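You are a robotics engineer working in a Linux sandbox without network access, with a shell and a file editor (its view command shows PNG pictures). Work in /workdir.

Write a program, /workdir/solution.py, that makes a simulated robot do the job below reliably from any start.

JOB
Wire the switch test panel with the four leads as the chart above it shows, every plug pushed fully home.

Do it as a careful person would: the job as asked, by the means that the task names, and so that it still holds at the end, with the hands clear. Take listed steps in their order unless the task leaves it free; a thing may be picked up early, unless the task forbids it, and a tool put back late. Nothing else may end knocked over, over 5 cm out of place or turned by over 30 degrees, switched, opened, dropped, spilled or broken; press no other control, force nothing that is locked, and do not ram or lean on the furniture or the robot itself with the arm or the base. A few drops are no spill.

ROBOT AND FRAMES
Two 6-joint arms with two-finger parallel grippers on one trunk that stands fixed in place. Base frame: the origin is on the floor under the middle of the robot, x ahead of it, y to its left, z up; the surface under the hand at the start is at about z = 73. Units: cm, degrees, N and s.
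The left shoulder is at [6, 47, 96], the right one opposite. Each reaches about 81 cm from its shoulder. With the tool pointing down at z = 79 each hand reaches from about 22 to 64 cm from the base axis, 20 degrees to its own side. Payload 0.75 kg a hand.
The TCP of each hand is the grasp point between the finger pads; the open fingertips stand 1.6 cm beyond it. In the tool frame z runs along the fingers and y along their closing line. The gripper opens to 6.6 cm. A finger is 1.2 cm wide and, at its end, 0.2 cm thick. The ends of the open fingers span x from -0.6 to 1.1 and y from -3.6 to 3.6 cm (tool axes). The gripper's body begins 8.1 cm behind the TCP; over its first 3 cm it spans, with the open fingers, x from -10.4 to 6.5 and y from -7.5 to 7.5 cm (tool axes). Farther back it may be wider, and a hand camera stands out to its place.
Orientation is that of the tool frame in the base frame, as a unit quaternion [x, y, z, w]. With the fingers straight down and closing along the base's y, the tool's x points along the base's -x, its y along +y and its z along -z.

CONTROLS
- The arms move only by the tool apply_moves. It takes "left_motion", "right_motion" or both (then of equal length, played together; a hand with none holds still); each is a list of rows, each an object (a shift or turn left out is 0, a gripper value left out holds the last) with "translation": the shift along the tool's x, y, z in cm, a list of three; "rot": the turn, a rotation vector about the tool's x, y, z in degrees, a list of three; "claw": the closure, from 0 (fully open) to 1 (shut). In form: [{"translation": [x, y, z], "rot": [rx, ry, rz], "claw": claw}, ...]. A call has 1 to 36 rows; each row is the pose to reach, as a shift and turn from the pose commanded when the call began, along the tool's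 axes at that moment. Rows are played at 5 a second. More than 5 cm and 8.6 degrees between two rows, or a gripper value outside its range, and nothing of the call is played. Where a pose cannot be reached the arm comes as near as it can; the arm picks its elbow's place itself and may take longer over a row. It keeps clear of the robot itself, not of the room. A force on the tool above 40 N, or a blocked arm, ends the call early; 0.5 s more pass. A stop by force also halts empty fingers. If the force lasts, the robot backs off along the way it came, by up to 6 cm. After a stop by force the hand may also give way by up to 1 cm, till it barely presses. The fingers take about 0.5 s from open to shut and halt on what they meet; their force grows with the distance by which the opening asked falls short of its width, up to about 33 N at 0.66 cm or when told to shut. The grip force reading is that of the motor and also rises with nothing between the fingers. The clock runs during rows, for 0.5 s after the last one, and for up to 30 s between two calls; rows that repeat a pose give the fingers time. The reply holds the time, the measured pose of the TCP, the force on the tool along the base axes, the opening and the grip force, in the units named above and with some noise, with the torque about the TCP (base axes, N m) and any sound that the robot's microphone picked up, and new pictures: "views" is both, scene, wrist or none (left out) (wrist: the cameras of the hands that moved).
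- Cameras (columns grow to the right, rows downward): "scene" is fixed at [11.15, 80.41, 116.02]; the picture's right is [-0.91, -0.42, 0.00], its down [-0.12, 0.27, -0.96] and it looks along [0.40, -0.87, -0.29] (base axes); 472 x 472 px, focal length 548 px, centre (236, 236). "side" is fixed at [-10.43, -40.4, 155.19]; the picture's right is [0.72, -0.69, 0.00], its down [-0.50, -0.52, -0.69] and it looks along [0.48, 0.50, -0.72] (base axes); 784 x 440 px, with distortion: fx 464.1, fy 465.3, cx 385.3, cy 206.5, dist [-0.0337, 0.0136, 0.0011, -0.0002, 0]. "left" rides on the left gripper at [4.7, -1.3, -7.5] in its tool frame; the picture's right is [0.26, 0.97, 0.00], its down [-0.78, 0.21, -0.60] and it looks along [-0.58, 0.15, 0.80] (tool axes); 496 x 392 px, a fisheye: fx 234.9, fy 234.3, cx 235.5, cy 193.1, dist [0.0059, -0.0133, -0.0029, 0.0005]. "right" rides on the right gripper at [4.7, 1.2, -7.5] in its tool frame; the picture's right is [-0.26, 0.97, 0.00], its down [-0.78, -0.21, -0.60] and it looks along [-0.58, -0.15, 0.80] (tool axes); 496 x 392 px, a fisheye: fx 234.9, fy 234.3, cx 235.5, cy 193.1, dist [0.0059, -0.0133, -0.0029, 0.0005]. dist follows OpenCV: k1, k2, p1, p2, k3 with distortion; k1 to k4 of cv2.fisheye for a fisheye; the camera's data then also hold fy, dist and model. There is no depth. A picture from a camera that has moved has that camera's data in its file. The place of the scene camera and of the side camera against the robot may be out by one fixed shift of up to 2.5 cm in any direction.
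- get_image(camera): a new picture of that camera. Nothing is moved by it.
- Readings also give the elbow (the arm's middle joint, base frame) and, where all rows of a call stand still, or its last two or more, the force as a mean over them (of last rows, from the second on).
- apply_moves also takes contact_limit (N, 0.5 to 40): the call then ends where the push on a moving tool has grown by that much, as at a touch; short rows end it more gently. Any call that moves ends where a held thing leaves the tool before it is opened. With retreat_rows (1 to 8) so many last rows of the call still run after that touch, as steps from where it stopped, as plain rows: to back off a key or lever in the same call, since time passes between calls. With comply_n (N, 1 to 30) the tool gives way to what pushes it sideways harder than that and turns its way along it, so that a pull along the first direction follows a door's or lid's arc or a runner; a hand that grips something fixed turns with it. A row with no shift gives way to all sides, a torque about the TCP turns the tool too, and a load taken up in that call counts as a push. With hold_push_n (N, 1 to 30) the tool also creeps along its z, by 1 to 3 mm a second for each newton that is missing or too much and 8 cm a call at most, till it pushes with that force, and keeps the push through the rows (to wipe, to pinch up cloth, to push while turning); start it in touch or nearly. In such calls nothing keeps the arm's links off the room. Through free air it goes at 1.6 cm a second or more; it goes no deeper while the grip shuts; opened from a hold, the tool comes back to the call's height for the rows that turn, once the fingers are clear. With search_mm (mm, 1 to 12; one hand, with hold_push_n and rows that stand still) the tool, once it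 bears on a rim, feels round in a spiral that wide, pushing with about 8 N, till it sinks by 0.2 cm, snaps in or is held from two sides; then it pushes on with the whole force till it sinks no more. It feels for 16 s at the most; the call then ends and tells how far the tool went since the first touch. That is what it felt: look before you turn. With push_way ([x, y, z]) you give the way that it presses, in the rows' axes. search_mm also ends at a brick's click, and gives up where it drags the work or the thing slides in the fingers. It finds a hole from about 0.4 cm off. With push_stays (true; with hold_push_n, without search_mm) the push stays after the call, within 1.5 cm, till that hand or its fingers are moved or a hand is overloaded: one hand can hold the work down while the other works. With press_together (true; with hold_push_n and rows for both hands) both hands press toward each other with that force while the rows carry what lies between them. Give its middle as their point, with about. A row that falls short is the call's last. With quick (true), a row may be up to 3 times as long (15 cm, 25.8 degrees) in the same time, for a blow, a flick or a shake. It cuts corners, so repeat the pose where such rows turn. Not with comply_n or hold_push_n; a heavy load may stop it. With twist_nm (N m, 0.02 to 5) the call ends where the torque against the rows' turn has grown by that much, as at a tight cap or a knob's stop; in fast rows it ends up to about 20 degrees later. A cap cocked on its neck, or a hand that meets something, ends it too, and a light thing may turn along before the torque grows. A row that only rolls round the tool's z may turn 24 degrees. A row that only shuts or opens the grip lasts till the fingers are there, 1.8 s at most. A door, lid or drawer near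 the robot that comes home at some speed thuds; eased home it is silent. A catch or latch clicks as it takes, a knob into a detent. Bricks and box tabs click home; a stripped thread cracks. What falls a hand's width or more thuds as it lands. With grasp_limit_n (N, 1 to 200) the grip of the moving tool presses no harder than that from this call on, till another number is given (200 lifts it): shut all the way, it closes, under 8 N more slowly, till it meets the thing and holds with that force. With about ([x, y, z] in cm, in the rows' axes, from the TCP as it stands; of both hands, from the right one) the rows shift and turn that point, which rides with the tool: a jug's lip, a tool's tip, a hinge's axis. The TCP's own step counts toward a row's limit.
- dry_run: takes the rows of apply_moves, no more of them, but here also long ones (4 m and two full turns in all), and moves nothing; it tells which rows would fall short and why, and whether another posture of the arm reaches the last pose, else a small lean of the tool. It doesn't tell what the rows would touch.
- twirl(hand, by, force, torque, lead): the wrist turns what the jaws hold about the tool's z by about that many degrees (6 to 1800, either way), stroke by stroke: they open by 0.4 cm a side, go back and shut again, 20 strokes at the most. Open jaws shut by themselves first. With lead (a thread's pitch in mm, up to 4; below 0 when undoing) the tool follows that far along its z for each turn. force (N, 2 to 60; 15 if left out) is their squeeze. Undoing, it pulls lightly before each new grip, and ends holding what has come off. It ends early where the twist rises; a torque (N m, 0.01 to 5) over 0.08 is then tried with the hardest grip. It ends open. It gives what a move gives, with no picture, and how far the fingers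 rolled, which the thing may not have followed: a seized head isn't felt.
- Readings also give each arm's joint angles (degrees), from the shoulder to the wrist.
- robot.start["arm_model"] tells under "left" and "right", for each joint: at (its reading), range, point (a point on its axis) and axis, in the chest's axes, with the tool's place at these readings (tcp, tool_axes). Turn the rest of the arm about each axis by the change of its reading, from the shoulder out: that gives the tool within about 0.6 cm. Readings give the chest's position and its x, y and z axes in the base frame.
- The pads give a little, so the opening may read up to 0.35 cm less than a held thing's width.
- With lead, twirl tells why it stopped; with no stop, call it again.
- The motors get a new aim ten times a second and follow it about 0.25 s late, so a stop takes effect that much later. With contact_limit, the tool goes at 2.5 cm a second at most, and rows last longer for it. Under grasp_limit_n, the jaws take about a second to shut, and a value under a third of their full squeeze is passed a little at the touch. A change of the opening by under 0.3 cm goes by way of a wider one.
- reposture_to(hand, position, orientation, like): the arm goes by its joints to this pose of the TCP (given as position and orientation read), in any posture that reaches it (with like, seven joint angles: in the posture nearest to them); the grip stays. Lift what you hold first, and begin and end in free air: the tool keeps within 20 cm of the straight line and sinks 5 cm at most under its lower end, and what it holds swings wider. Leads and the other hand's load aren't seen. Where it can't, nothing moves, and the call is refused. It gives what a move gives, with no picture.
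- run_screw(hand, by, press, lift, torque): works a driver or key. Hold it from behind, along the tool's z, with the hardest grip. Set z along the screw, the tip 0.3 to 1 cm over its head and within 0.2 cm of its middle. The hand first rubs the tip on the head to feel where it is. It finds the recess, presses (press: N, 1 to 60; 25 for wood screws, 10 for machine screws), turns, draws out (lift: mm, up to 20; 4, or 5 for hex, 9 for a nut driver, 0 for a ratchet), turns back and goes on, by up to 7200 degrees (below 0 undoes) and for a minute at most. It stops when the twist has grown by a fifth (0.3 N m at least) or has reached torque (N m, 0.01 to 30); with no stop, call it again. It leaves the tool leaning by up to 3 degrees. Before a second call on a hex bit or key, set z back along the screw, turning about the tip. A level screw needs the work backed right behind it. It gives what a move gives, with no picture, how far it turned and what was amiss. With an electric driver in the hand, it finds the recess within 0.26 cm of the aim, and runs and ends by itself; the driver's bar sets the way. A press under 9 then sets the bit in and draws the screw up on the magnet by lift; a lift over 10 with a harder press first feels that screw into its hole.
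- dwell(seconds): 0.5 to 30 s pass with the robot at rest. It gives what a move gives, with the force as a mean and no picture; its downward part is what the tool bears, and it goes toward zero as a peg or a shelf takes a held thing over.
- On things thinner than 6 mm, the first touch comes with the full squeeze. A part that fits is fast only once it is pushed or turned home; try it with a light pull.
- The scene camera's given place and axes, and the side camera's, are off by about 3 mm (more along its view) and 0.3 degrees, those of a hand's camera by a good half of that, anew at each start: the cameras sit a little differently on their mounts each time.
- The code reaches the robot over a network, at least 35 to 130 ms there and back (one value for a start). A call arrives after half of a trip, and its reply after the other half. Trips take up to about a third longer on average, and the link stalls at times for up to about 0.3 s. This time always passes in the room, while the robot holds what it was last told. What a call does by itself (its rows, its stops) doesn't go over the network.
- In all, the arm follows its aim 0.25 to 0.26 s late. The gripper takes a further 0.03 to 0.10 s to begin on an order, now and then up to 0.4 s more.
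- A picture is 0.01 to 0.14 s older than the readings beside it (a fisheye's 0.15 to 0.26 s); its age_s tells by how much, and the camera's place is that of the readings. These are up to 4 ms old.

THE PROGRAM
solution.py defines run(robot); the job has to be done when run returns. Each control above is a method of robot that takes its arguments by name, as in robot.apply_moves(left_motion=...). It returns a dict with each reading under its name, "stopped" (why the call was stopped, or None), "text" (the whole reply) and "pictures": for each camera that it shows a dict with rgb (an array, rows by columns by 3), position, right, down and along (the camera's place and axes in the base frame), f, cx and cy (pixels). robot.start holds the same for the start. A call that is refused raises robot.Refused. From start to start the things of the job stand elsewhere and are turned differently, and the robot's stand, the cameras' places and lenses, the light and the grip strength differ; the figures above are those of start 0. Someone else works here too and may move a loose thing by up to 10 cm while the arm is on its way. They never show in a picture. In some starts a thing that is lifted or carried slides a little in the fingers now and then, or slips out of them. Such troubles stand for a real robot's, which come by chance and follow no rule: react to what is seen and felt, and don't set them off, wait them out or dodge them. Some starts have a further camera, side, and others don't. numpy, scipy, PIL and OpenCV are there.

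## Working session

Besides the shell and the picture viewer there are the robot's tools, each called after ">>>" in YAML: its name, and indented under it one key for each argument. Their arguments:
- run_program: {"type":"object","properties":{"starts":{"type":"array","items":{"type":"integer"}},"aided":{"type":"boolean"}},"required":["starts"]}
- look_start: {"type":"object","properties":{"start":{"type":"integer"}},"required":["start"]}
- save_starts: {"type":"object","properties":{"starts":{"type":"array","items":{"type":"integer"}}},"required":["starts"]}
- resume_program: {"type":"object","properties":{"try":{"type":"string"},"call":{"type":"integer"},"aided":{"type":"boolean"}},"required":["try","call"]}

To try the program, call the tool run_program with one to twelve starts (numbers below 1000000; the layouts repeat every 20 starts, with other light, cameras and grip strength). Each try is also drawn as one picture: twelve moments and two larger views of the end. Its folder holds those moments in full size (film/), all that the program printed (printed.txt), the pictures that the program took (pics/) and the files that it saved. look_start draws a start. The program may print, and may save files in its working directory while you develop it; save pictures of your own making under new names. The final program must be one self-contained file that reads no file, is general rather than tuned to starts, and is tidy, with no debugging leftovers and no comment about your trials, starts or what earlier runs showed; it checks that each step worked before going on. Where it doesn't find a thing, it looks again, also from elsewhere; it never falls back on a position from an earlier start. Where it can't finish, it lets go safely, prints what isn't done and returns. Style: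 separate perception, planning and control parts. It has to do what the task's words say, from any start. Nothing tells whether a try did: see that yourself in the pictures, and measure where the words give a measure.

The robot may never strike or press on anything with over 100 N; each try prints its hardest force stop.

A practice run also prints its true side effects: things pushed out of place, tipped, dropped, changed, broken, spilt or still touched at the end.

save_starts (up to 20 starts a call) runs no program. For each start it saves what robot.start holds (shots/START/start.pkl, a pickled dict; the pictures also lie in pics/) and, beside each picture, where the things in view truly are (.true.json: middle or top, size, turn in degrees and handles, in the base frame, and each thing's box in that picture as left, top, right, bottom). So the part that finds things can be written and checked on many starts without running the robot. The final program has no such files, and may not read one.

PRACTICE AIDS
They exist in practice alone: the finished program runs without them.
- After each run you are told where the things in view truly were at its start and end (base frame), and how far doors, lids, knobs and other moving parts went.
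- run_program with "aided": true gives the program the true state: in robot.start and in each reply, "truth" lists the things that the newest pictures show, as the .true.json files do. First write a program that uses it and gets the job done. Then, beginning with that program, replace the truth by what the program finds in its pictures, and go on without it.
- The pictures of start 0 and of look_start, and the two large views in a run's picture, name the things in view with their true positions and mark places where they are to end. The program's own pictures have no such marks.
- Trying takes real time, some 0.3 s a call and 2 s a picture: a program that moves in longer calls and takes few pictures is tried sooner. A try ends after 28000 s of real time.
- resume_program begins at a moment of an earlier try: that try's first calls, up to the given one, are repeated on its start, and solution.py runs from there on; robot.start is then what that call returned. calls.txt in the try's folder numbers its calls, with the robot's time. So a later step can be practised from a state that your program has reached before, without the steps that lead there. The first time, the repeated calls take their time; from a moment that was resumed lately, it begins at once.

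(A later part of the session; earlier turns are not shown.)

```bash
cd /workdir && cat src/22_survey.py src/23_calibration.py src/30_kinematics.py src/31_room.py
```

```text
# ======================================================================================
# Perception: what several pictures tell together
# ======================================================================================

PLUG_AXIS = np.array([(x, 0.0, 0.0) for x in np.arange(-PLUG_LENGTH - NECK_LENGTH, 0.1, 0.6)])
# The chart's inks as logarithms of their red, green and blue against its paper.
INKS = {"red": (-0.15, -1.25, -1.25), "yellow": (0.05, -0.1, -1.25), "blue": (-1.2, -0.75, -0.1), "black": (-1.4, -1.35, -1.3)}


def read_chart(views):
    """For each colour the two sockets under its dots on the chart; None unless the pictures settle it."""
    core = np.array([(0.0, y, z) for y, z in shift_grid(0.3, 3)])
    rim = np.array([(0.0, 1.5 * np.cos(a), 1.5 * np.sin(a)) for a in np.radians(np.arange(0, 360, 20))])
    inks = np.array([INKS[colour] for colour in COLOURS])
    misfit, looks = np.zeros((len(SOCKETS), len(COLOURS))), np.zeros(len(SOCKETS))
    for view, (index, dot) in itertools.product(views, enumerate(CHART_DOTS)):
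        if sample(view.clear, view.pixels(dot + rim)).min() > 0.99:
            paper = np.percentile(sample(view.image, view.pixels(dot + rim)), 80, axis=0)
            ink = np.log((sample(view.image, view.pixels(dot + core)).mean(axis=0) + 3.0) / paper)
            misfit[index] += np.linalg.norm((ink - inks) - 0.6 * (ink - inks).mean(axis=1, keepdims=True), axis=1)
            looks[index] += 1
    colours = np.argmin(misfit, axis=1)
    wiring = {colour: np.nonzero(colours == k)[0].tolist() for k, colour in enumerate(COLOURS)}
    return wiring if looks.all() and all(len(pair) == 2 for pair in wiring.values()) else None


def view_weight(view, plug):
    """How much a picture can tell of a plug there: more when near, from above and in the clear."""
    share = sample(view.clear, view.pixels(plug.out(PLUG_AXIS))).mean()
    steepness = unit(view.pose.p - plug.p)[2]
    return float(ramp(share, 0.5, 1.0) * steepness * pixels_per_cm(view, plug.p) ** 2)


def joint_sighting(views, colour, plug):
    """Fit a lying plug to all the pictures that show its place, and score it on them."""
    weights = np.array([view_weight(view, plug) for view in views])
    useful = [(weights[k], views[k]) for k in np.argsort(weights) if weights[k] > 0.15 * weights.max()]
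    sighting = Sighting(plug, lying_spread(0.5, 10.0))
    for _, view in useful:
        sighting = fit_plug(view, view.maps[colour], sighting.pose, sighting.covariance + drift(0.1, 1.0))
    scores = [likeness(view, view.maps[colour], sighting.pose, shift_grid(0.2 * pixels_per_cm(view, plug.p), 3)).max()
              for _, view in useful]
    total = sum(weight for weight, _ in useful)
    sighting.score = float(np.dot(scores, [weight for weight, _ in useful]) / (total + 2.0))
    return sighting


def locate_plugs(views, colour):
    """The lying plugs of a colour that the pictures agree on, the likeliest first."""
    seeds = []
    for view in views:
        if colour not in view.plugs:
            view.plugs[colour] = find_plugs(view, view.maps[colour])
        for seed in view.plugs[colour]:
            if all(np.linalg.norm(seed.middle - other.middle) > 0.5 or abs(wrap(seed.yaw - other.yaw)) > 15.0 for other in seeds):
                seeds.append(seed)
    trials = [joint_sighting(views, colour, lying_plug(seed.middle + shift * heading(seed.yaw), seed.yaw + flip))
              for seed in seeds for flip, shift in ((0.0, 0.0), (180.0, -0.4))]
    found = []
    for trial in sorted(trials, key=lambda trial: -trial.score):
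        if trial.score > 0.4 and not any(same_place(trial.pose, other.pose) for other in found):
            found.append(trial)
    return found


def same_place(a, b):
    """Whether two plugs would lie in each other."""
    gaps = np.linalg.norm(a.out(PLUG_AXIS[2:])[:, None] - b.out(PLUG_AXIS[2:]), axis=-1)
    return gaps.min() < 0.75


def clutter(views, points):
    """How far the pictures agree that some lead lies at each of the points (0 to 1)."""
    total, weights = np.zeros(points.shape[:-1]), np.full(points.shape[:-1], 1e-9)
    for view in views:
        pixels = view.pixels(points)
        weight = sample(view.clear, pixels) / np.linalg.norm(points - view.pose.p, axis=-1) ** 4
        total += weight * sample(np.max(list(view.maps.values()), axis=0), pixels)
        weights += weight
    return total / weights


def seated_plug(view, colour, socket, roll=0.0):
    """The plug of a colour as a picture shows it in a socket; its score is low if there is none."""
    guess = Pose(SOCKETS[socket] - [0.1, 0.0, 0.0], turn("x", roll))
    sighting = fit_plug(view, view.maps[colour], guess, np.diag([0.4, 0.03, 0.03, 8.0, 2.0, 2.0]) ** 2)
    sighting.score = float(likeness(view, view.maps[colour], sighting.pose, np.zeros((1, 2)))[0])
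    return sighting


class Calibration:
    """A Kalman filter for the panel's place and, for each arm, its joints' errors and its camera's seat."""

    def __init__(self, kinematics, mounts, panel):
        self.kinematics, self.mounts = kinematics, mounts
        self.state = np.r_[panel.p, yaw_of(panel.R[:, 0]), np.zeros(24)]
        arm = [1.5, 1.0, 1.0, 3.0, 3.0, 3.0, 0.25, 0.25, 0.25, 0.4, 0.4, 0.4]
        self.covariance = np.diag(np.r_[4.0, 4.0, 3.0, 8.0, arm, arm] ** 2.0)
        self.last_q = {}

    @staticmethod
    def part(side):
        return 4 + 12 * SIDES.index(side) + np.arange(12)

    def model(self, side, state=None):
        """Kinematics whose tool is the side's camera, in the panel frame."""
        state = self.state if state is None else state
        own = state[self.part(side)]
        base = Pose(state[:3], about_z(state[3])).inverse()
        return self.kinematics[side].placed(base, own[:6], self.mounts[side].nudged(own[6:]))

    def expect(self, side, q):
        """The camera's pose at a posture, and its slopes by the state."""
        pose = self.model(side).tool(q)
        slope = np.zeros((6, len(self.state)))
        for index in np.r_[np.arange(4), self.part(side)]:
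            state = self.state + 1e-3 * np.eye(len(self.state))[index]
            slope[:, index] = pose.step_to(self.model(side, state).tool(q)) / 1e-3
        return pose, slope

    def predict(self, side, q):
        """The camera's pose at a new posture and its covariance.  Play in the joints shifts as they turn."""
        joints = self.part(side)[:6]
        travel = np.abs(q - self.last_q.get(side, q))
        self.covariance[joints, joints] += travel * [2e-4, 4e-4, 4e-4, 2e-3, 2e-3, 2e-3]
        self.last_q[side] = q
        pose, slope = self.expect(side, q)
        return pose, slope @ self.covariance @ slope.T

    def update(self, side, q, fix):
        prior = self.state
        for _ in range(3):
            pose, slope = self.expect(side, q)
            noise = fix.covariance + spread(0.06, 0.15)
            gain = self.covariance @ slope.T @ np.linalg.inv(slope @ self.covariance @ slope.T + noise)
            self.state = prior + gain @ (pose.step_to(fix.pose) + slope @ (self.state - prior))
        self.covariance = self.covariance - gain @ slope @ self.covariance


# ======================================================================================
# Planning: the arms' joints
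# ======================================================================================

USED_JOINTS = [0, 1, 3, 4, 5, 6]
JOINT_MARGIN = 5.0


class Kinematics:
    """Swivel, shoulder, elbow and a three-axis wrist, sized from the robot's own arm model.

    As made it gives the poses that the robot reads; `placed` makes one for true poses in the panel frame.
    """

    def __init__(self, model, chest):
        point, at = np.array(model["point"]), np.array(model["at"])
        self.shoulder = point[1] + chest
        self.way = np.sign(model["axis"][0][2])
        upper = point[3] - point[1]
        self.upper = np.linalg.norm(upper)
        self.crank = np.degrees(np.arccos(upper[2] / self.upper)) - at[1]
        self.fore = np.linalg.norm(point[5] - point[3])
        self.hand = np.linalg.norm(model["tcp"] - point[5])
        self.low, self.high = np.array(model["range"])[USED_JOINTS].T
        self.base, self.offsets, self.tip = Pose(), np.zeros(6), Pose()

    def placed(self, base, offsets, tip):
        other = copy.copy(self)
        other.base, other.offsets, other.tip = base, offsets, tip
        return other

    def links(self, q):
        """Elbow, wrist and the tool's pose."""
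        q = q + self.offsets
        swivel = about_z(self.way * q[0])
        forearm = swivel @ about_y(q[1] + q[2])
        axes = forearm @ about_z(self.way * q[3]) @ about_y(q[4]) @ about_z(self.way * q[5])
        elbow = self.shoulder + self.upper * (swivel @ about_y(q[1] + self.crank))[:, 2]
        wrist = elbow + self.fore * forearm[:, 2]
        return self.base.out(elbow), self.base.out(wrist), self.base @ Pose(wrist + self.hand * axes[:, 2], axes) @ self.tip

    def tool(self, q):
        return self.links(q)[2]

    def slopes(self, q, point):
        """How a point that rides with the tool moves, in cm per degree of each joint."""
        own = self.tool(q).into(point)
        return np.array([(self.tool(q + 1e-3 * e).out(own) - point) / 1e-3 for e in np.eye(6)]).T

    def reach(self, wrist):
        """The first three joints for a place of the wrist, or None."""
        v = self.base.into(wrist) - self.shoulder
        d = np.linalg.norm(v)
        if not 10.0 < d < self.upper + self.fore - 0.05:
            return None
        lean = np.degrees(np.arccos(v[2] / d))
        up = np.degrees(np.arccos((self.upper ** 2 + d ** 2 - self.fore ** 2) / (2.0 * self.upper * d)))
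        down = np.degrees(np.arccos((self.fore ** 2 + d ** 2 - self.upper ** 2) / (2.0 * self.fore * d)))
        return np.array([self.way * yaw_of(v), lean - up - self.crank, up + down + self.crank]) - self.offsets[:3]

    def postures(self, tool):
        """Both wrist postures for a tool pose, whether within the joints' ranges or not."""
        flange = tool @ self.tip.inverse()
        arm = self.reach(flange.p - self.hand * flange.R[:, 2])
        if arm is None:
            return []
        swivel, shoulder, elbow = arm + self.offsets[:3]
        m = (self.base.R @ about_z(self.way * swivel) @ about_y(shoulder + elbow)).T @ flange.R
        roll, spin = self.way * yaw_of(m[:, 2]), self.way * yaw_of([-m[2, 0], m[2, 1]])
        bend = np.degrees(np.arccos(np.clip(m[2, 2], -1.0, 1.0)))
        return [np.r_[arm, wrap(np.array(wrist) - self.offsets[3:])]
                for wrist in ([roll, bend, spin], [roll + 180.0, -bend, spin + 180.0])]

    def nearest(self, tool, q):
        """The posture for a tool pose that continues from q, or None."""
        options = [q + wrap(other - q) for other in self.postures(tool)]
        return min(options, key=lambda other: np.abs(other - q).sum(), default=None)

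    def slack(self, q):
        """Degrees to the nearest end of a joint's range; a nearly straight elbow counts as an end."""
        return min((q - self.low).min(), (self.high - q).min(), q[2] - self.crank - 15.0)

    def line(self, q, goal):
        """Postures along the straight way of the tool from q to a pose; None if the joints can't follow it."""
        start = self.tool(q)
        step = start.step_to(goal)
        count = int(max(np.linalg.norm(step[:3]) / 1.0, np.linalg.norm(step[3:]) / 2.5)) + 1
        path = [q]
        for share in np.arange(1, count + 1) / count:
            nxt = self.nearest(start.nudged(step * share), path[-1])
            if nxt is None or self.slack(nxt) < min(1.5, self.slack(q)) or np.abs(nxt - path[-1]).max() > 25.0:
                return None
            path.append(nxt)
        return path[1:]

    def swing(self, q, goal):
        """Postures from q to the posture `goal`: the wrist goes straight while its joints turn evenly."""
        a, b = self.links(q)[1], self.links(goal)[1]
        count = int(max(np.linalg.norm(b - a) / 1.0, np.abs(goal - q).max() / 3.0)) + 1
        arms = [self.reach(a + (b - a) * k / count) for k in range(1, count + 1)]
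        if any(arm is None for arm in arms):
            return None
        return [np.r_[arm, (q + (goal - q) * k / count)[3:]] for k, arm in enumerate(arms, 1)]


# ======================================================================================
# Planning: keeping clear of things
# ======================================================================================

# Boxes in the panel frame: the panel, two switches, the lamp, chart and wall, and the next workplace.
FIXTURES = np.array([[(0.0, -30.0, 0.0), (10.0, 30.0, 16.9)],
                     [(-2.2, 6.2, 9.0), (0.0, 13.8, 16.3)], [(-2.2, -13.8, 9.0), (0.0, -6.2, 16.3)],
                     [(-2.6, -27.2, 10.3), (0.0, -22.8, 14.8)], [(8.0, -99.0, 0.0), (99.0, 99.0, 99.0)],
                     [(-99.0, 47.0, 0.0), (99.0, 99.0, 5.0)], [(-8.0, 45.0, 0.0), (99.0, 99.0, 30.0)]])
# The robot's own deck, in the base frame.
DECK = np.array([[(-99.0, -99.0, 0.0), (17.5, 99.0, 83.5)]])
PLUG_BALLS = np.array([(1.0, 0.0, 0.0, 0.35), (-0.5, 0.0, 0.0, 0.75), (-1.25, 0.0, 0.0, 0.75), (-2.0, 0.0, 0.0, 0.75),
                       (-2.7, 0.0, 0.0, 0.75), (-3.7, 0.0, 0.0, 0.5)])
CABLE_ROOT = np.array([-PLUG_LENGTH - NECK_LENGTH, 0.0, 0.0])
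CABLE_SPAN = 25.0


def hand_balls(opening):
    """Balls (x, y, z, radius) in the tool frame that cover the hand."""
    finger = np.array([(-0.1, 0.15, 1.4, 0.25), (0.65, 0.15, 1.4, 0.25), (0.25, 0.2, 0.5, 0.7), (0.25, 0.6, -1.0, 1.2),
                       (0.25, 1.2, -2.8, 1.6), (-0.6, 1.8, -4.7, 1.7), (1.1, 1.8, -4.7, 1.7)]) + [0.0, opening / 2.0, 0.0, 0.0]
    half = np.vstack([finger, [(0.0, 3.0, -8.7, 2.1), (0.0, 6.0, -8.7, 2.1), (5.0, 1.3, -8.2, 1.7),
                               (-9.4, 1.3, -11.3, 1.8), (-7.2, 1.3, -12.4, 1.8)]])
    body = [(0.0, 0.0, -8.7, 2.1), (-0.8, 0.0, -12.0, 3.6), (-0.5, 0.0, -16.0, 4.0), (0.0, 0.0, -20.0, 4.0)]
    return np.vstack([half, half * [1.0, -1.0, 1.0, 1.0], body])


def placed_balls(pose, balls):
    return np.column_stack([pose.out(balls[:, :3]), balls[:, 3]])


def arm_balls(model, q, balls):
    """The balls that ride with the tool, and some along the forearm, at a posture."""
    elbow, wrist, tool = model.links(q)
    forearm = wrist + np.linspace(0.2, 1.0, 5)[:, None] * (elbow - wrist)
    return np.vstack([placed_balls(tool, balls), np.column_stack([forearm, np.full(len(forearm), 4.0)])])


def box_distance(points, boxes):
    beyond = np.maximum(boxes[:, 0] - points[..., None, :], points[..., None, :] - boxes[:, 1])
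    return (np.linalg.norm(np.maximum(beyond, 0.0), axis=-1) + np.minimum(beyond.max(axis=-1), 0.0)).min(axis=-1)


class Router:
    """Finds ways for one arm that keep clear of the fixtures and of the balls `others`.

    With a plug in the hand (`hold`: its pose in the tool frame) they also keep it upright and, if its
    lead is tied to `anchor`, within the cable's span of that.
    """

    def __init__(self, model, others, opening, hold=None, anchor=None):
        self.model, self.others, self.hold, self.anchor = model, others, hold, anchor
        self.balls = hand_balls(opening)
        if hold is not None:
            self.balls = np.vstack([self.balls, placed_balls(hold, PLUG_BALLS)])

    def clearance(self, path):
        """For each posture, the room to the nearest thing and to the bench."""
        balls = np.array([arm_balls(self.model, q, self.balls) for q in path])
        points = balls[..., :3]
        room = np.minimum(box_distance(points, FIXTURES), box_distance(self.model.base.into(points), DECK))
        apart = np.linalg.norm(points[..., None, :] - self.others[:, :3], axis=-1) - self.others[:, 3]
        room = np.minimum(room, apart.min(axis=-1, initial=np.inf))
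        return (room - balls[..., 3]).min(axis=1), (points[..., 2] - balls[..., 3]).min(axis=1)

    def postures(self, tool, slack=JOINT_MARGIN):
        return [q for q in self.model.postures(tool) if self.model.slack(q) > slack]

    def can_stand(self, tool):
        """The postures for a tool pose that leave room all round."""
        return [q for q in self.postures(tool, JOINT_MARGIN + 3.0) if self.clearance([q])[0][0] > 0.7]

    def close_way(self, q, tool, margin=0.25):
        """The straight way to a pose near the work, or None."""
        path = self.model.line(q, tool)
        if path is None:
            return None
        room = self.clearance([q] + path)[0]
        return path if room[1:].min() > min(margin, room[0] - 0.1) else None

    def _safe(self, path):
        room, height = self.clearance(path)
        if room.min() < min(2.0, room[0] - 0.2, room[-1] - 0.2) or height.min() < min(4.0, height[0] - 0.2, height[-1] - 0.2):
            return False
        if self.hold is None:
            return True
        plugs = [self.model.tool(q) @ self.hold for q in path]
        if min(plug.R[2, 2] for plug in plugs) < min(0.6, plugs[0].R[2, 2] - 0.1, plugs[-1].R[2, 2] - 0.1):
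            return False
        spans = [0.0 if self.anchor is None else np.linalg.norm(plug.out(CABLE_ROOT) - self.anchor) for plug in plugs]
        return max(spans) < max(CABLE_SPAN, spans[0] + 0.5)

    def _leg(self, a, b):
        line = self.model.line(a, self.model.tool(b))
        smooth = line is not None and np.abs(line[-1] - b).max() < 1.0 and np.abs(np.diff([a] + line, axis=0)).max() < 9.0
        if smooth and self._safe([a] + line):
            return line
        swing = self.model.swing(a, b)
        return swing if swing is not None and min(map(self.model.slack, swing)) > 0.5 and self._safe([a] + swing) else None

    def _clearings(self, q):
        """Postures above and behind q, where the hand has more room."""
        tool = self.model.tool(q)
        lines = (self.model.line(q, tool.shifted(shift)) for shift in ([0, 0, 4], [-4, 0, 3], [-8, 0, 8], [-14, 0, 14]))
        return [line[-1] for line in lines if line is not None]

    def _length(self, chain):
        return sum(np.linalg.norm((b - a) * [1.0, 1.0, 1.0, 0.3, 0.3, 0.3]) + 3.0 for a, b in zip(chain, chain[1:]))

    def far_way(self, q, goals):
        """The shortest safe way from q to one of the postures `goals`, or None."""
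        if len(goals) == 1 and (direct := self._leg(q, goals[0])) is not None:
            return direct
        firsts = [[q]] + [[q, via] for via in self._clearings(q)]
        lasts = [last for goal in goals for last in [[goal]] + [[via, goal] for via in self._clearings(goal)]]
        legs = {}
        for chain in sorted((first + last for first in firsts for last in lasts), key=self._length):
            path = []
            for a, b in zip(chain, chain[1:]):
                key = (id(a), id(b))
                if key not in legs:
                    legs[key] = self._leg(a, b)
                if legs[key] is None:
                    break
                path += legs[key]
            else:
                return path
        return None
```

```bash
cd /workdir && cat src/32_moves.py src/40_arm.py src/41_hand.py
```

```text
# ======================================================================================
# Planning: which plug goes where, and how it is held
# ======================================================================================

# Grips as (yaw of the hand against the plug, tilt, cost).  A plug is pushed home only from behind.
PUSHING_GRIPS = [(0.0, 40.0, 0.0), (0.0, 46.0, 0.4), (0.0, 33.0, 0.4)]
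CARRYING_GRIPS = PUSHING_GRIPS + [(0.0, 18.0, 0.6), (0.0, 0.0, 0.8), (180.0, 0.0, 1.5), (180.0, 20.0, 1.5), (180.0, 40.0, 1.5)]
OPENINGS = (3.2, 2.5, 1.9)
HOLDING, RELEASING = 1.3, 2.6
ROLLS = (0.0, 15.0, -15.0, 28.0, -28.0, 40.0, -40.0)
LOOP_DEPTH = 17.0
SPOTS = [lying_plug(np.array([x, y, PLUG_HALF]), yaw) for x in np.arange(-28.0, -7.0, 2.5)
         for y in np.arange(-30.0, 38.0, 2.5) for yaw in (-60.0, -40.0, -20.0, 0.0, 20.0, 40.0, 60.0)]
FOOTPRINT = np.array([(x, y, -0.3) for x in np.arange(-4.0, 1.6, 0.5) for y in np.arange(-2.0, 2.1, 0.4)])


def grip_pose(yaw, tilt):
    """The tool in a lying plug's frame: the fingertips just off the mat, the pads on the body's middle."""
    c, s = np.cos(np.radians(tilt)), np.sin(np.radians(tilt))
    height = 0.2 + 1.6 * c + 0.85 * s
    ahead = (height - 0.275 * s - 0.8) * s / c - 0.275 * c
    return Pose([-1.68, 0.0, height - PLUG_HALF] - ahead * heading(yaw), tool_axes(yaw, tilt))


def flat(plug):
    return lying_plug(np.r_[plug.out(PLUG_MIDDLE)[:2], PLUG_HALF], yaw_of(plug.R[:, 0]))


def at_socket(socket, roll, depth, rise=0.0, aside=0.0):
    """A plug on a socket's axis with its front at `depth`, or off the axis toward its own top or left."""
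    return Pose(SOCKETS[socket], turn("x", roll)) @ Pose([depth, aside, rise])


def entry_poses(socket, roll):
    """The plug as it comes up to a socket, as it sits in it, and where the open hand leaves to."""
    return at_socket(socket, roll, -4.5, 2.0), at_socket(socket, roll, 0.0), at_socket(socket, roll, -2.0, 6.0)


@dataclass
class Grip:
    side: str
    tool: Pose
    rise: np.ndarray
    opening: float
    hover: np.ndarray
    cost: float


@dataclass
class Move:
    """A plug is taken with a grip and goes either into a socket or to a spot on the mat."""
    colour: str
    plug: Sighting
    grip: Grip
    socket: int = None
    spot: Pose = None


class Scene:
    """What is known of the leads: their sockets, which of these are filled, and where the loose plugs lie."""

    def __init__(self):
        self.wiring, self.filled, self.loose, self.views = {}, set(), {}, []

    def free_sockets(self, colour):
        return [socket for socket in self.wiring[colour] if socket not in self.filled]

    def anchor(self, colour):
        """Where the lead leaves the panel, if one end of it is plugged in."""
        return next((SOCKETS[socket] + CABLE_ROOT for socket in self.wiring[colour] if socket in self.filled), None)

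    def other_end(self, colour, plug):
        """The other plug of the same lead, or None if that isn't known."""
        ends = [Pose(SOCKETS[socket]) for socket in self.wiring[colour] if socket in self.filled]
        return next(iter(ends + [other.pose for other in self.loose[colour] if other is not plug]), None)

    def balls(self, without=None):
        """The plugs as obstacles; those in sockets with the stiff first stretch of their cables."""
        stub = np.vstack([PLUG_BALLS[1:], [(-5.0, 0.0, 0.0, 0.3), (-6.0, 0.0, -0.2, 0.2)]])
        balls = [placed_balls(Pose(SOCKETS[socket]), stub) for socket in self.filled]
        balls += [placed_balls(plug.pose, PLUG_BALLS) for plugs in self.loose.values() for plug in plugs if plug is not without]
        return np.vstack([np.zeros((0, 4))] + balls)

    def in_loop(self, colour, plug):
        """Whether the lead of that colour, once plugged in, would hang over a lying plug."""
        sides = SOCKET_Y[self.wiring[colour]]
        x, y, _ = plug.out(PLUG_MIDDLE)
        return x > -LOOP_DEPTH and sides.min() - 3.5 < y < sides.max() + 3.5


class Planner:
    """Chooses the next move.  `models` are the arms' kinematics, `mishaps` the moves that went wrong."""

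    def __init__(self, models, scene, mishaps):
        self.models, self.scene, self.mishaps = models, scene, mishaps

    def router(self, side, plug, opening, hold=None, anchor=None):
        return Router(self.models[side], self.scene.balls(plug), opening, hold, anchor)

    def strain(self, side, q):
        return 15.0 / max(self.models[side].slack(q), 1.0)

    def grips(self, side, plug, pose, kinds):
        """The ways in which an arm can take `plug` where it lies at `pose`."""
        for yaw, tilt, cost in kinds:
            tool = grip_pose(yaw, tilt)
            routers = [self.router(side, plug, opening) for opening in OPENINGS]
            for q in routers[0].postures(pose @ tool):
                rises = [8.0 * UP + back * (pose @ tool).R[:, 2] * [1.0, 1.0, 0.0] for back in (-4.5, 0.0)] + [[-4.0, 0.0, 5.0]]
                for (narrow, router), rise in itertools.product(enumerate(routers), rises):
                    way = router.close_way(q, (pose @ tool).shifted(rise)) if router.clearance([q])[0][0] > 0.25 else None
                    if way is not None and router.model.slack(way[-1]) > JOINT_MARGIN:
                        yield Grip(side, tool, np.array(rise), OPENINGS[narrow], way[-1], cost + 0.5 * narrow + self.strain(side, q))
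                        break

    def entries(self, side, plug, hold, socket):
        """The ways in which an arm can push a plug home, the best first: (cost, roll, posture before the socket)."""
        router, found = self.router(side, plug, RELEASING), []
        for roll in ROLLS:
            before, home, after = (pose @ hold.inverse() for pose in entry_poses(socket, roll))
            for q in router.postures(home):
                room, height = router.clearance([q])
                if room[0] > 0.4 and height[0] > 2.0:
                    ways = [router.close_way(q, pose) for pose in (before, after)]
                    if all(way is not None and np.abs(way[-1] - q).max() < 45.0 for way in ways):
                        straight = ramp(abs(q[4]), 20.0, 5.0)
                        found.append((abs(roll) / 25.0 + self.strain(side, q) + straight, roll, ways[0][-1]))
        return sorted(found, key=lambda entry: entry[0])

    def carry(self, colour, plug, grip, goals):
        """The way of the held plug from above its place to one of the postures `goals`, or None."""
        router = self.router(grip.side, plug, HOLDING, grip.tool.inverse(), self.scene.anchor(colour))
        return router.far_way(grip.hover, goals)

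    def repeats(self, plug, grip):
        """The cost of trying again what has gone wrong before."""
        near = [move.grip for move in self.mishaps if np.linalg.norm(move.plug.middle - plug.middle) < 2.0]
        return sum(3.0 if other.side == grip.side and np.allclose(other.tool.R, grip.tool.R) else 1.0 for other in near)

    def lead_cost(self, colour, plug, socket):
        """The cost of dragging the lead's other end along and of crossing its two ends."""
        other = self.scene.other_end(colour, plug)
        if other is None or len(self.scene.free_sockets(colour)) < 2:
            return 0.0
        drag = np.linalg.norm(other.out(CABLE_ROOT) - SOCKETS[socket] - CABLE_ROOT) - CABLE_SPAN
        across = about_z(90.0) @ (plug.pose.R[:, 0] + other.R[:, 0])
        crossed = ((plug.pose.p - other.p) @ across > 0.0) != (SOCKET_Y[socket] == SOCKET_Y[self.scene.wiring[colour]].max())
        return 0.12 * max(drag, 0.0) + 1.5 * crossed

    def plugging(self, colour, plugs):
        """The best move that takes one of these plugs straight into a socket, or None."""
        options = []
        for side, plug in itertools.product(SIDES, plugs):
            for grip, socket in itertools.product(self.grips(side, plug, flat(plug.pose), PUSHING_GRIPS), self.scene.free_sockets(colour)):
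                for cost, _, q in self.entries(side, plug, grip.tool.inverse(), socket)[:3]:
                    cost += grip.cost + self.repeats(plug, grip) + self.lead_cost(colour, plug, socket)
                    options.append((cost + np.abs(q - grip.hover)[3:].sum() / 150.0, Move(colour, plug, grip, socket=socket), q))
        options.sort(key=lambda option: option[0])
        return next((move for _, move, q in options[:20] if self.carry(colour, move.plug, move.grip, [q]) is not None), None)

    def spot_costs(self, colour, plug):
        """For each of SPOTS, how little it suits the plug; infinite where it won't do."""
        other, start = self.scene.other_end(colour, plug), flat(plug.pose)
        waiting = [lead for lead in COLOURS if lead != colour and self.scene.free_sockets(lead)]
        obstacles = self.scene.balls(plug)
        costs = 8.0 * clutter(self.scene.views, np.array([spot.out(FOOTPRINT) for spot in SPOTS])).mean(axis=1)
        for index, spot in enumerate(SPOTS):
            costs[index] += 0.05 * np.linalg.norm(spot.p - start.p) + 0.008 * np.linalg.norm(start.step_to(spot)[3:])
            costs[index] += 1.5 * any(self.scene.in_loop(lead, spot) for lead in waiting)
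            gaps = np.linalg.norm(spot.out(PLUG_AXIS)[:, None, :2] - obstacles[:, :2], axis=-1)
            if gaps.min(initial=np.inf) < 3.5:
                costs[index] = np.inf
            if other is not None:
                span = other.out(CABLE_ROOT) - spot.out(CABLE_ROOT)
                excess = max(np.linalg.norm(span) - CABLE_SPAN + 5.0, 0.0)
                costs[index] += 0.25 * excess + 1.5 * max(unit(span) @ spot.R[:, 0] + 0.06 * np.linalg.norm(span) - 0.6, 0.0)
        return costs

    def shifting(self, colour, plug, out_of=None):
        """The best move that lays a plug where it can be taken to a socket, and clear of lead `out_of`'s loop."""
        grips = [grip for side in SIDES for grip in self.grips(side, plug, flat(plug.pose), CARRYING_GRIPS)]
        grips.sort(key=lambda grip: grip.cost + self.repeats(plug, grip))
        holds = [grip_pose(yaw, tilt) for yaw, tilt, _ in PUSHING_GRIPS]
        takers = [(side, tool) for side, tool in itertools.product(SIDES, holds)
                  if any(self.entries(side, plug, tool.inverse(), socket) for socket in self.scene.free_sockets(colour))]
        costs, tries = self.spot_costs(colour, plug), 0
        for index in np.argsort(costs)[:np.isfinite(costs).sum() if grips else 0]:
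            spot = SPOTS[index]
            if out_of is not None and self.scene.in_loop(out_of, spot.shifted([1.5, 0.0, 0.0])) or same_place(spot, plug.pose):
                continue
            settled = [lying_plug(spot.out(PLUG_MIDDLE), yaw_of(spot.R[:, 0]) + swing) for swing in (-20.0, 0.0, 20.0)]
            if not any(all(self.router(side, plug, OPENINGS[0]).can_stand(pose @ tool) for pose in settled) for side, tool in takers):
                continue
            for grip in grips:
                router = self.router(grip.side, plug, RELEASING)
                ways = [router.close_way(q, (spot @ grip.tool).shifted(5.0 * UP)) for q in router.can_stand(spot @ grip.tool)]
                goals = [way[-1] for way in ways if way is not None]
                tries += bool(goals)
                if goals and self.carry(colour, plug, grip, goals) is not None:
                    return Move(colour, plug, grip, spot=spot)
                if tries > 30:
                    return None
        return None

    def under_loop(self, colour):
        return [(other, plug) for other in COLOURS if other != colour for plug in self.scene.loose[other]
                if self.scene.in_loop(colour, plug.pose)]

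    def next_move(self):
        """A lead that is begun is finished first; before the next one, its loop's place is cleared of plugs."""
        scene = self.scene
        leads = [colour for colour in COLOURS if scene.loose[colour]]
        leads.sort(key=lambda colour: (len(scene.free_sockets(colour)), len(self.under_loop(colour)),
                                       -abs(SOCKET_Y[scene.wiring[colour]].mean())))
        for colour in leads:
            for other, plug in self.under_loop(colour) if len(scene.free_sockets(colour)) == 2 else []:
                if move := self.shifting(other, plug, out_of=colour):
                    return move
            if move := self.plugging(colour, scene.loose[colour]):
                return move
            middle = SOCKETS[scene.free_sockets(colour)].mean(axis=0)
            for plug in sorted(scene.loose[colour], key=lambda plug: np.linalg.norm(plug.middle - middle)):
                if move := self.shifting(colour, plug):
                    return move
        return None


# ======================================================================================
# Control: one soft arm
# ======================================================================================

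FULL_OPENING = 6.6
MOST_ROWS = 36


class Friction:
    """Each joint trails its command by a dead band; this learns the bands and leads the command by them."""

    def __init__(self):
        self.band = np.array([[0.0, 0.14], [-0.4, 0.9], [0.1, 0.5], [0.0, 0.2], [0.0, 0.2], [0.0, 0.2]])
        self.doubt = np.array([np.diag([0.1 + half, 0.3 * half]) ** 2 for _, half in self.band])

    def lead(self, lag, change):
        middle, half = self.band.T
        wanted = np.clip(lag + 25.0 * change, middle - half, middle + half)
        return np.where(np.abs(change) > 0.004, wanted, lag)

    def learn(self, lag, way, distance):
        """Take in the lags after a free move; `way` is +1 or -1 for the joints that were sliding at its end."""
        for joint, (band, doubt) in enumerate(zip(self.band, self.doubt)):
            doubt += np.diag([0.008, 0.002]) ** 2 * (1.0 + distance) ** 2
            if way[joint]:
                effect = np.array([1.0, way[joint]])
                gain = doubt @ effect / (effect @ doubt @ effect + (0.08 if joint < 3 else 0.2) ** 2)
                band += gain * (lag[joint] - effect @ band)
                band[1] = max(band[1], 0.03)
                doubt -= np.outer(gain, effect @ doubt)


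class Arm:
    """Sends rows to one arm and keeps track of its readings and of the pose last commanded."""

    def __init__(self, robot, side):
        self.robot, self.side = robot, side
        self.kinematics = Kinematics(robot.start["arm_model"][side], np.array(robot.start["chest position"]))
        self.friction = Friction()
        self.take(robot.start)
        self.command = self.tool

    def take(self, reply):
        side = self.side
        self.reply = reply
        self.tool = Pose(reply[f"{side}_position"], Rotation.from_quat(reply[f"{side}_orientation"]).as_matrix())
        joints = np.array(reply[f"{side}_joint angles"])[USED_JOINTS]
        exact = self.kinematics.nearest(self.tool, joints)
        self.q = exact if exact is not None and np.abs(exact - joints).max() < 1.5 else joints
        self.opening = reply[f"{side}_width"]
        self.force = np.array(reply[f"{side}_wrist_force"])

    def send(self, poses, opening=None, **options):
        """Play commanded poses as one call.  True if all of them were played."""
        rows = []
        for pose in poses:
            step = self.command.step_to(pose)
            rows.append({"translation": step[:3].tolist(), "rot": step[3:].tolist()})
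            if opening is not None:
                rows[-1]["claw"] = float(np.clip(1.0 - opening / FULL_OPENING, 0.0, 1.0))
        self.take(self.robot.apply_moves(**{f"{self.side}_motion": rows}, **options))
        whole = not self.reply["stopped"] and "out of reach" not in self.reply["text"]
        self.command = poses[-1] if whole and "hold_push_n" not in options else self.tool
        return whole

    def lag(self):
        commanded = self.kinematics.nearest(self.command, self.q)
        return np.zeros(6) if commanded is None else np.clip(commanded - self.q, -4.0, 4.0)

    def follow(self, path, pace=3.0, opening=None, rest=1, **options):
        """Go through a list of postures at up to `pace` cm a row.  True if nothing stopped the arm."""
        start, before, lag = self.q, self.q, self.lag()
        slid, poses, last, last_q = np.zeros(6), [], self.command, self.q
        for index, q in enumerate(path):
            change, before = q - before, q
            slid = np.where(slid * change < 0.0, 0.0, slid) + change
            lag = self.friction.lead(lag, change)
            pose = self.kinematics.tool(q + lag)
            step = last.step_to(pose)
            if (index == len(path) - 1 or np.linalg.norm(step[:3]) > pace - 1.0 or np.linalg.norm(step[3:]) > 4.0
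                    or np.abs(q - last_q).max() > 8.0):
                pieces = int(max(np.linalg.norm(step[:3]) / max(pace, 0.4), np.linalg.norm(step[3:]) / 8.0)) + 1
                poses += [last.toward(pose, k / pieces) for k in range(1, pieces + 1)]
                last, last_q = pose, q
        poses += [last] * rest
        for first in range(0, len(poses), MOST_ROWS):
            final = first + MOST_ROWS >= len(poses)
            extra = {key: value for key, value in options.items() if final or key != "views"}
            if not self.send(poses[first:first + MOST_ROWS], opening, **extra):
                return False
        moved = (np.abs(slid) > 0.3) & (np.abs(self.q - path[-1]) < 0.7 * np.abs(slid))
        self.friction.learn(self.lag(), np.sign(slid) * moved, np.linalg.norm((self.q - start)[:3]))
        return True

    def grip(self, opening, rows=3, **options):
        return self.send([self.command] * rows, opening, **options)


class Setback(Exception):
    """A step didn't work out; the job looks afresh and goes on."""


class Hand(Arm):
    """An arm with its camera.  Its poses are true ones in the panel frame, kept right by what it sees."""

    def __init__(self, robot, side, scene):
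        super().__init__(robot, side)
        self.scene, self.calibration, self.partner = scene, None, None
        self.first_view = View(robot.start["pictures"][side])
        self.mount = self.tool.inverse() @ self.first_view.reported
        self.residual, self.mat, self.view, self.fix = Pose(), None, None, None
        self.plug, self.hold, self.anchor = None, None, None

    def model(self):
        model = self.calibration.model(self.side)
        model.tip = model.tip @ self.residual @ self.mount.inverse()
        return model

    def pose(self):
        return self.model().tool(self.q)

    def balls(self):
        return arm_balls(self.model(), self.q, hand_balls(self.opening))

    def picture(self):
        if self.side not in self.reply["pictures"]:
            self.send([self.command] * 2, views="wrist")
        self.view = View(self.reply["pictures"][self.side])
        mask_own_hand(self.view, self.mount, self.opening)
        return self.view

    def look(self):
        """Take the picture, place it against the panel and bring the calibration up to date."""
        view, calibration = self.picture(), self.calibration
        view.pose, covariance = calibration.predict(self.side, self.q)
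        mask_balls(view, self.partner.balls() + [0.0, 0.0, 0.0, 0.8])
        self.fix = fit_camera(view, view.pose, 4.0 * covariance + spread(0.3, 0.7), self.scene.filled)
        self.residual = Pose()
        if self.fix.good():
            calibration.update(self.side, self.q, self.fix)
            expected = calibration.model(self.side).tool(self.q)
            slack = spread(0.06, 0.15)
            step = slack @ np.linalg.solve(slack + self.fix.covariance, expected.step_to(self.fix.pose))
            self.residual = Pose().nudged(step)
        view.pose = self.pose() @ self.mount
        mat = mat_colour(view)
        self.mat = self.mat if mat is None else mat
        view.maps = colour_maps(view, self.mat)
        return view

    def router(self, opening=None, laden=True):
        others = np.vstack([self.scene.balls(self.plug), self.partner.balls() + [0.0, 0.0, 0.0, 1.5]])
        return Router(self.model(), others, opening or self.opening, self.hold if laden else None, self.anchor)

    def go(self, path, look, **options):
        if path is None:
            raise Setback(f"the {self.side} arm has no safe way")
        if not self.follow(path, rest=2, **({"views": "wrist"} if look else {}), **options):
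            raise Setback(f"the {self.side} arm was stopped: {self.reply['stopped']}")
        return self.look() if look else None

    def travel(self, tool, like=None, opening=None, look=True):
        """Go to a pose through free air, in the posture nearest to `like` if that is given."""
        router = self.router(max(opening or 0.0, self.opening))
        goals = router.postures(tool, 2.0)
        if like is not None:
            goals = sorted(goals, key=lambda q: np.abs(q - like).sum())[:1]
        return self.go(router.far_way(self.q, goals), look, opening=opening, pace=3.5 if self.hold is None else 2.5)

    def slide(self, tool, look=True, pace=2.0):
        """Go straight to a pose near the work."""
        return self.go(self.router(laden=False).close_way(self.q, tool, margin=0.0), look, pace=pace)
```

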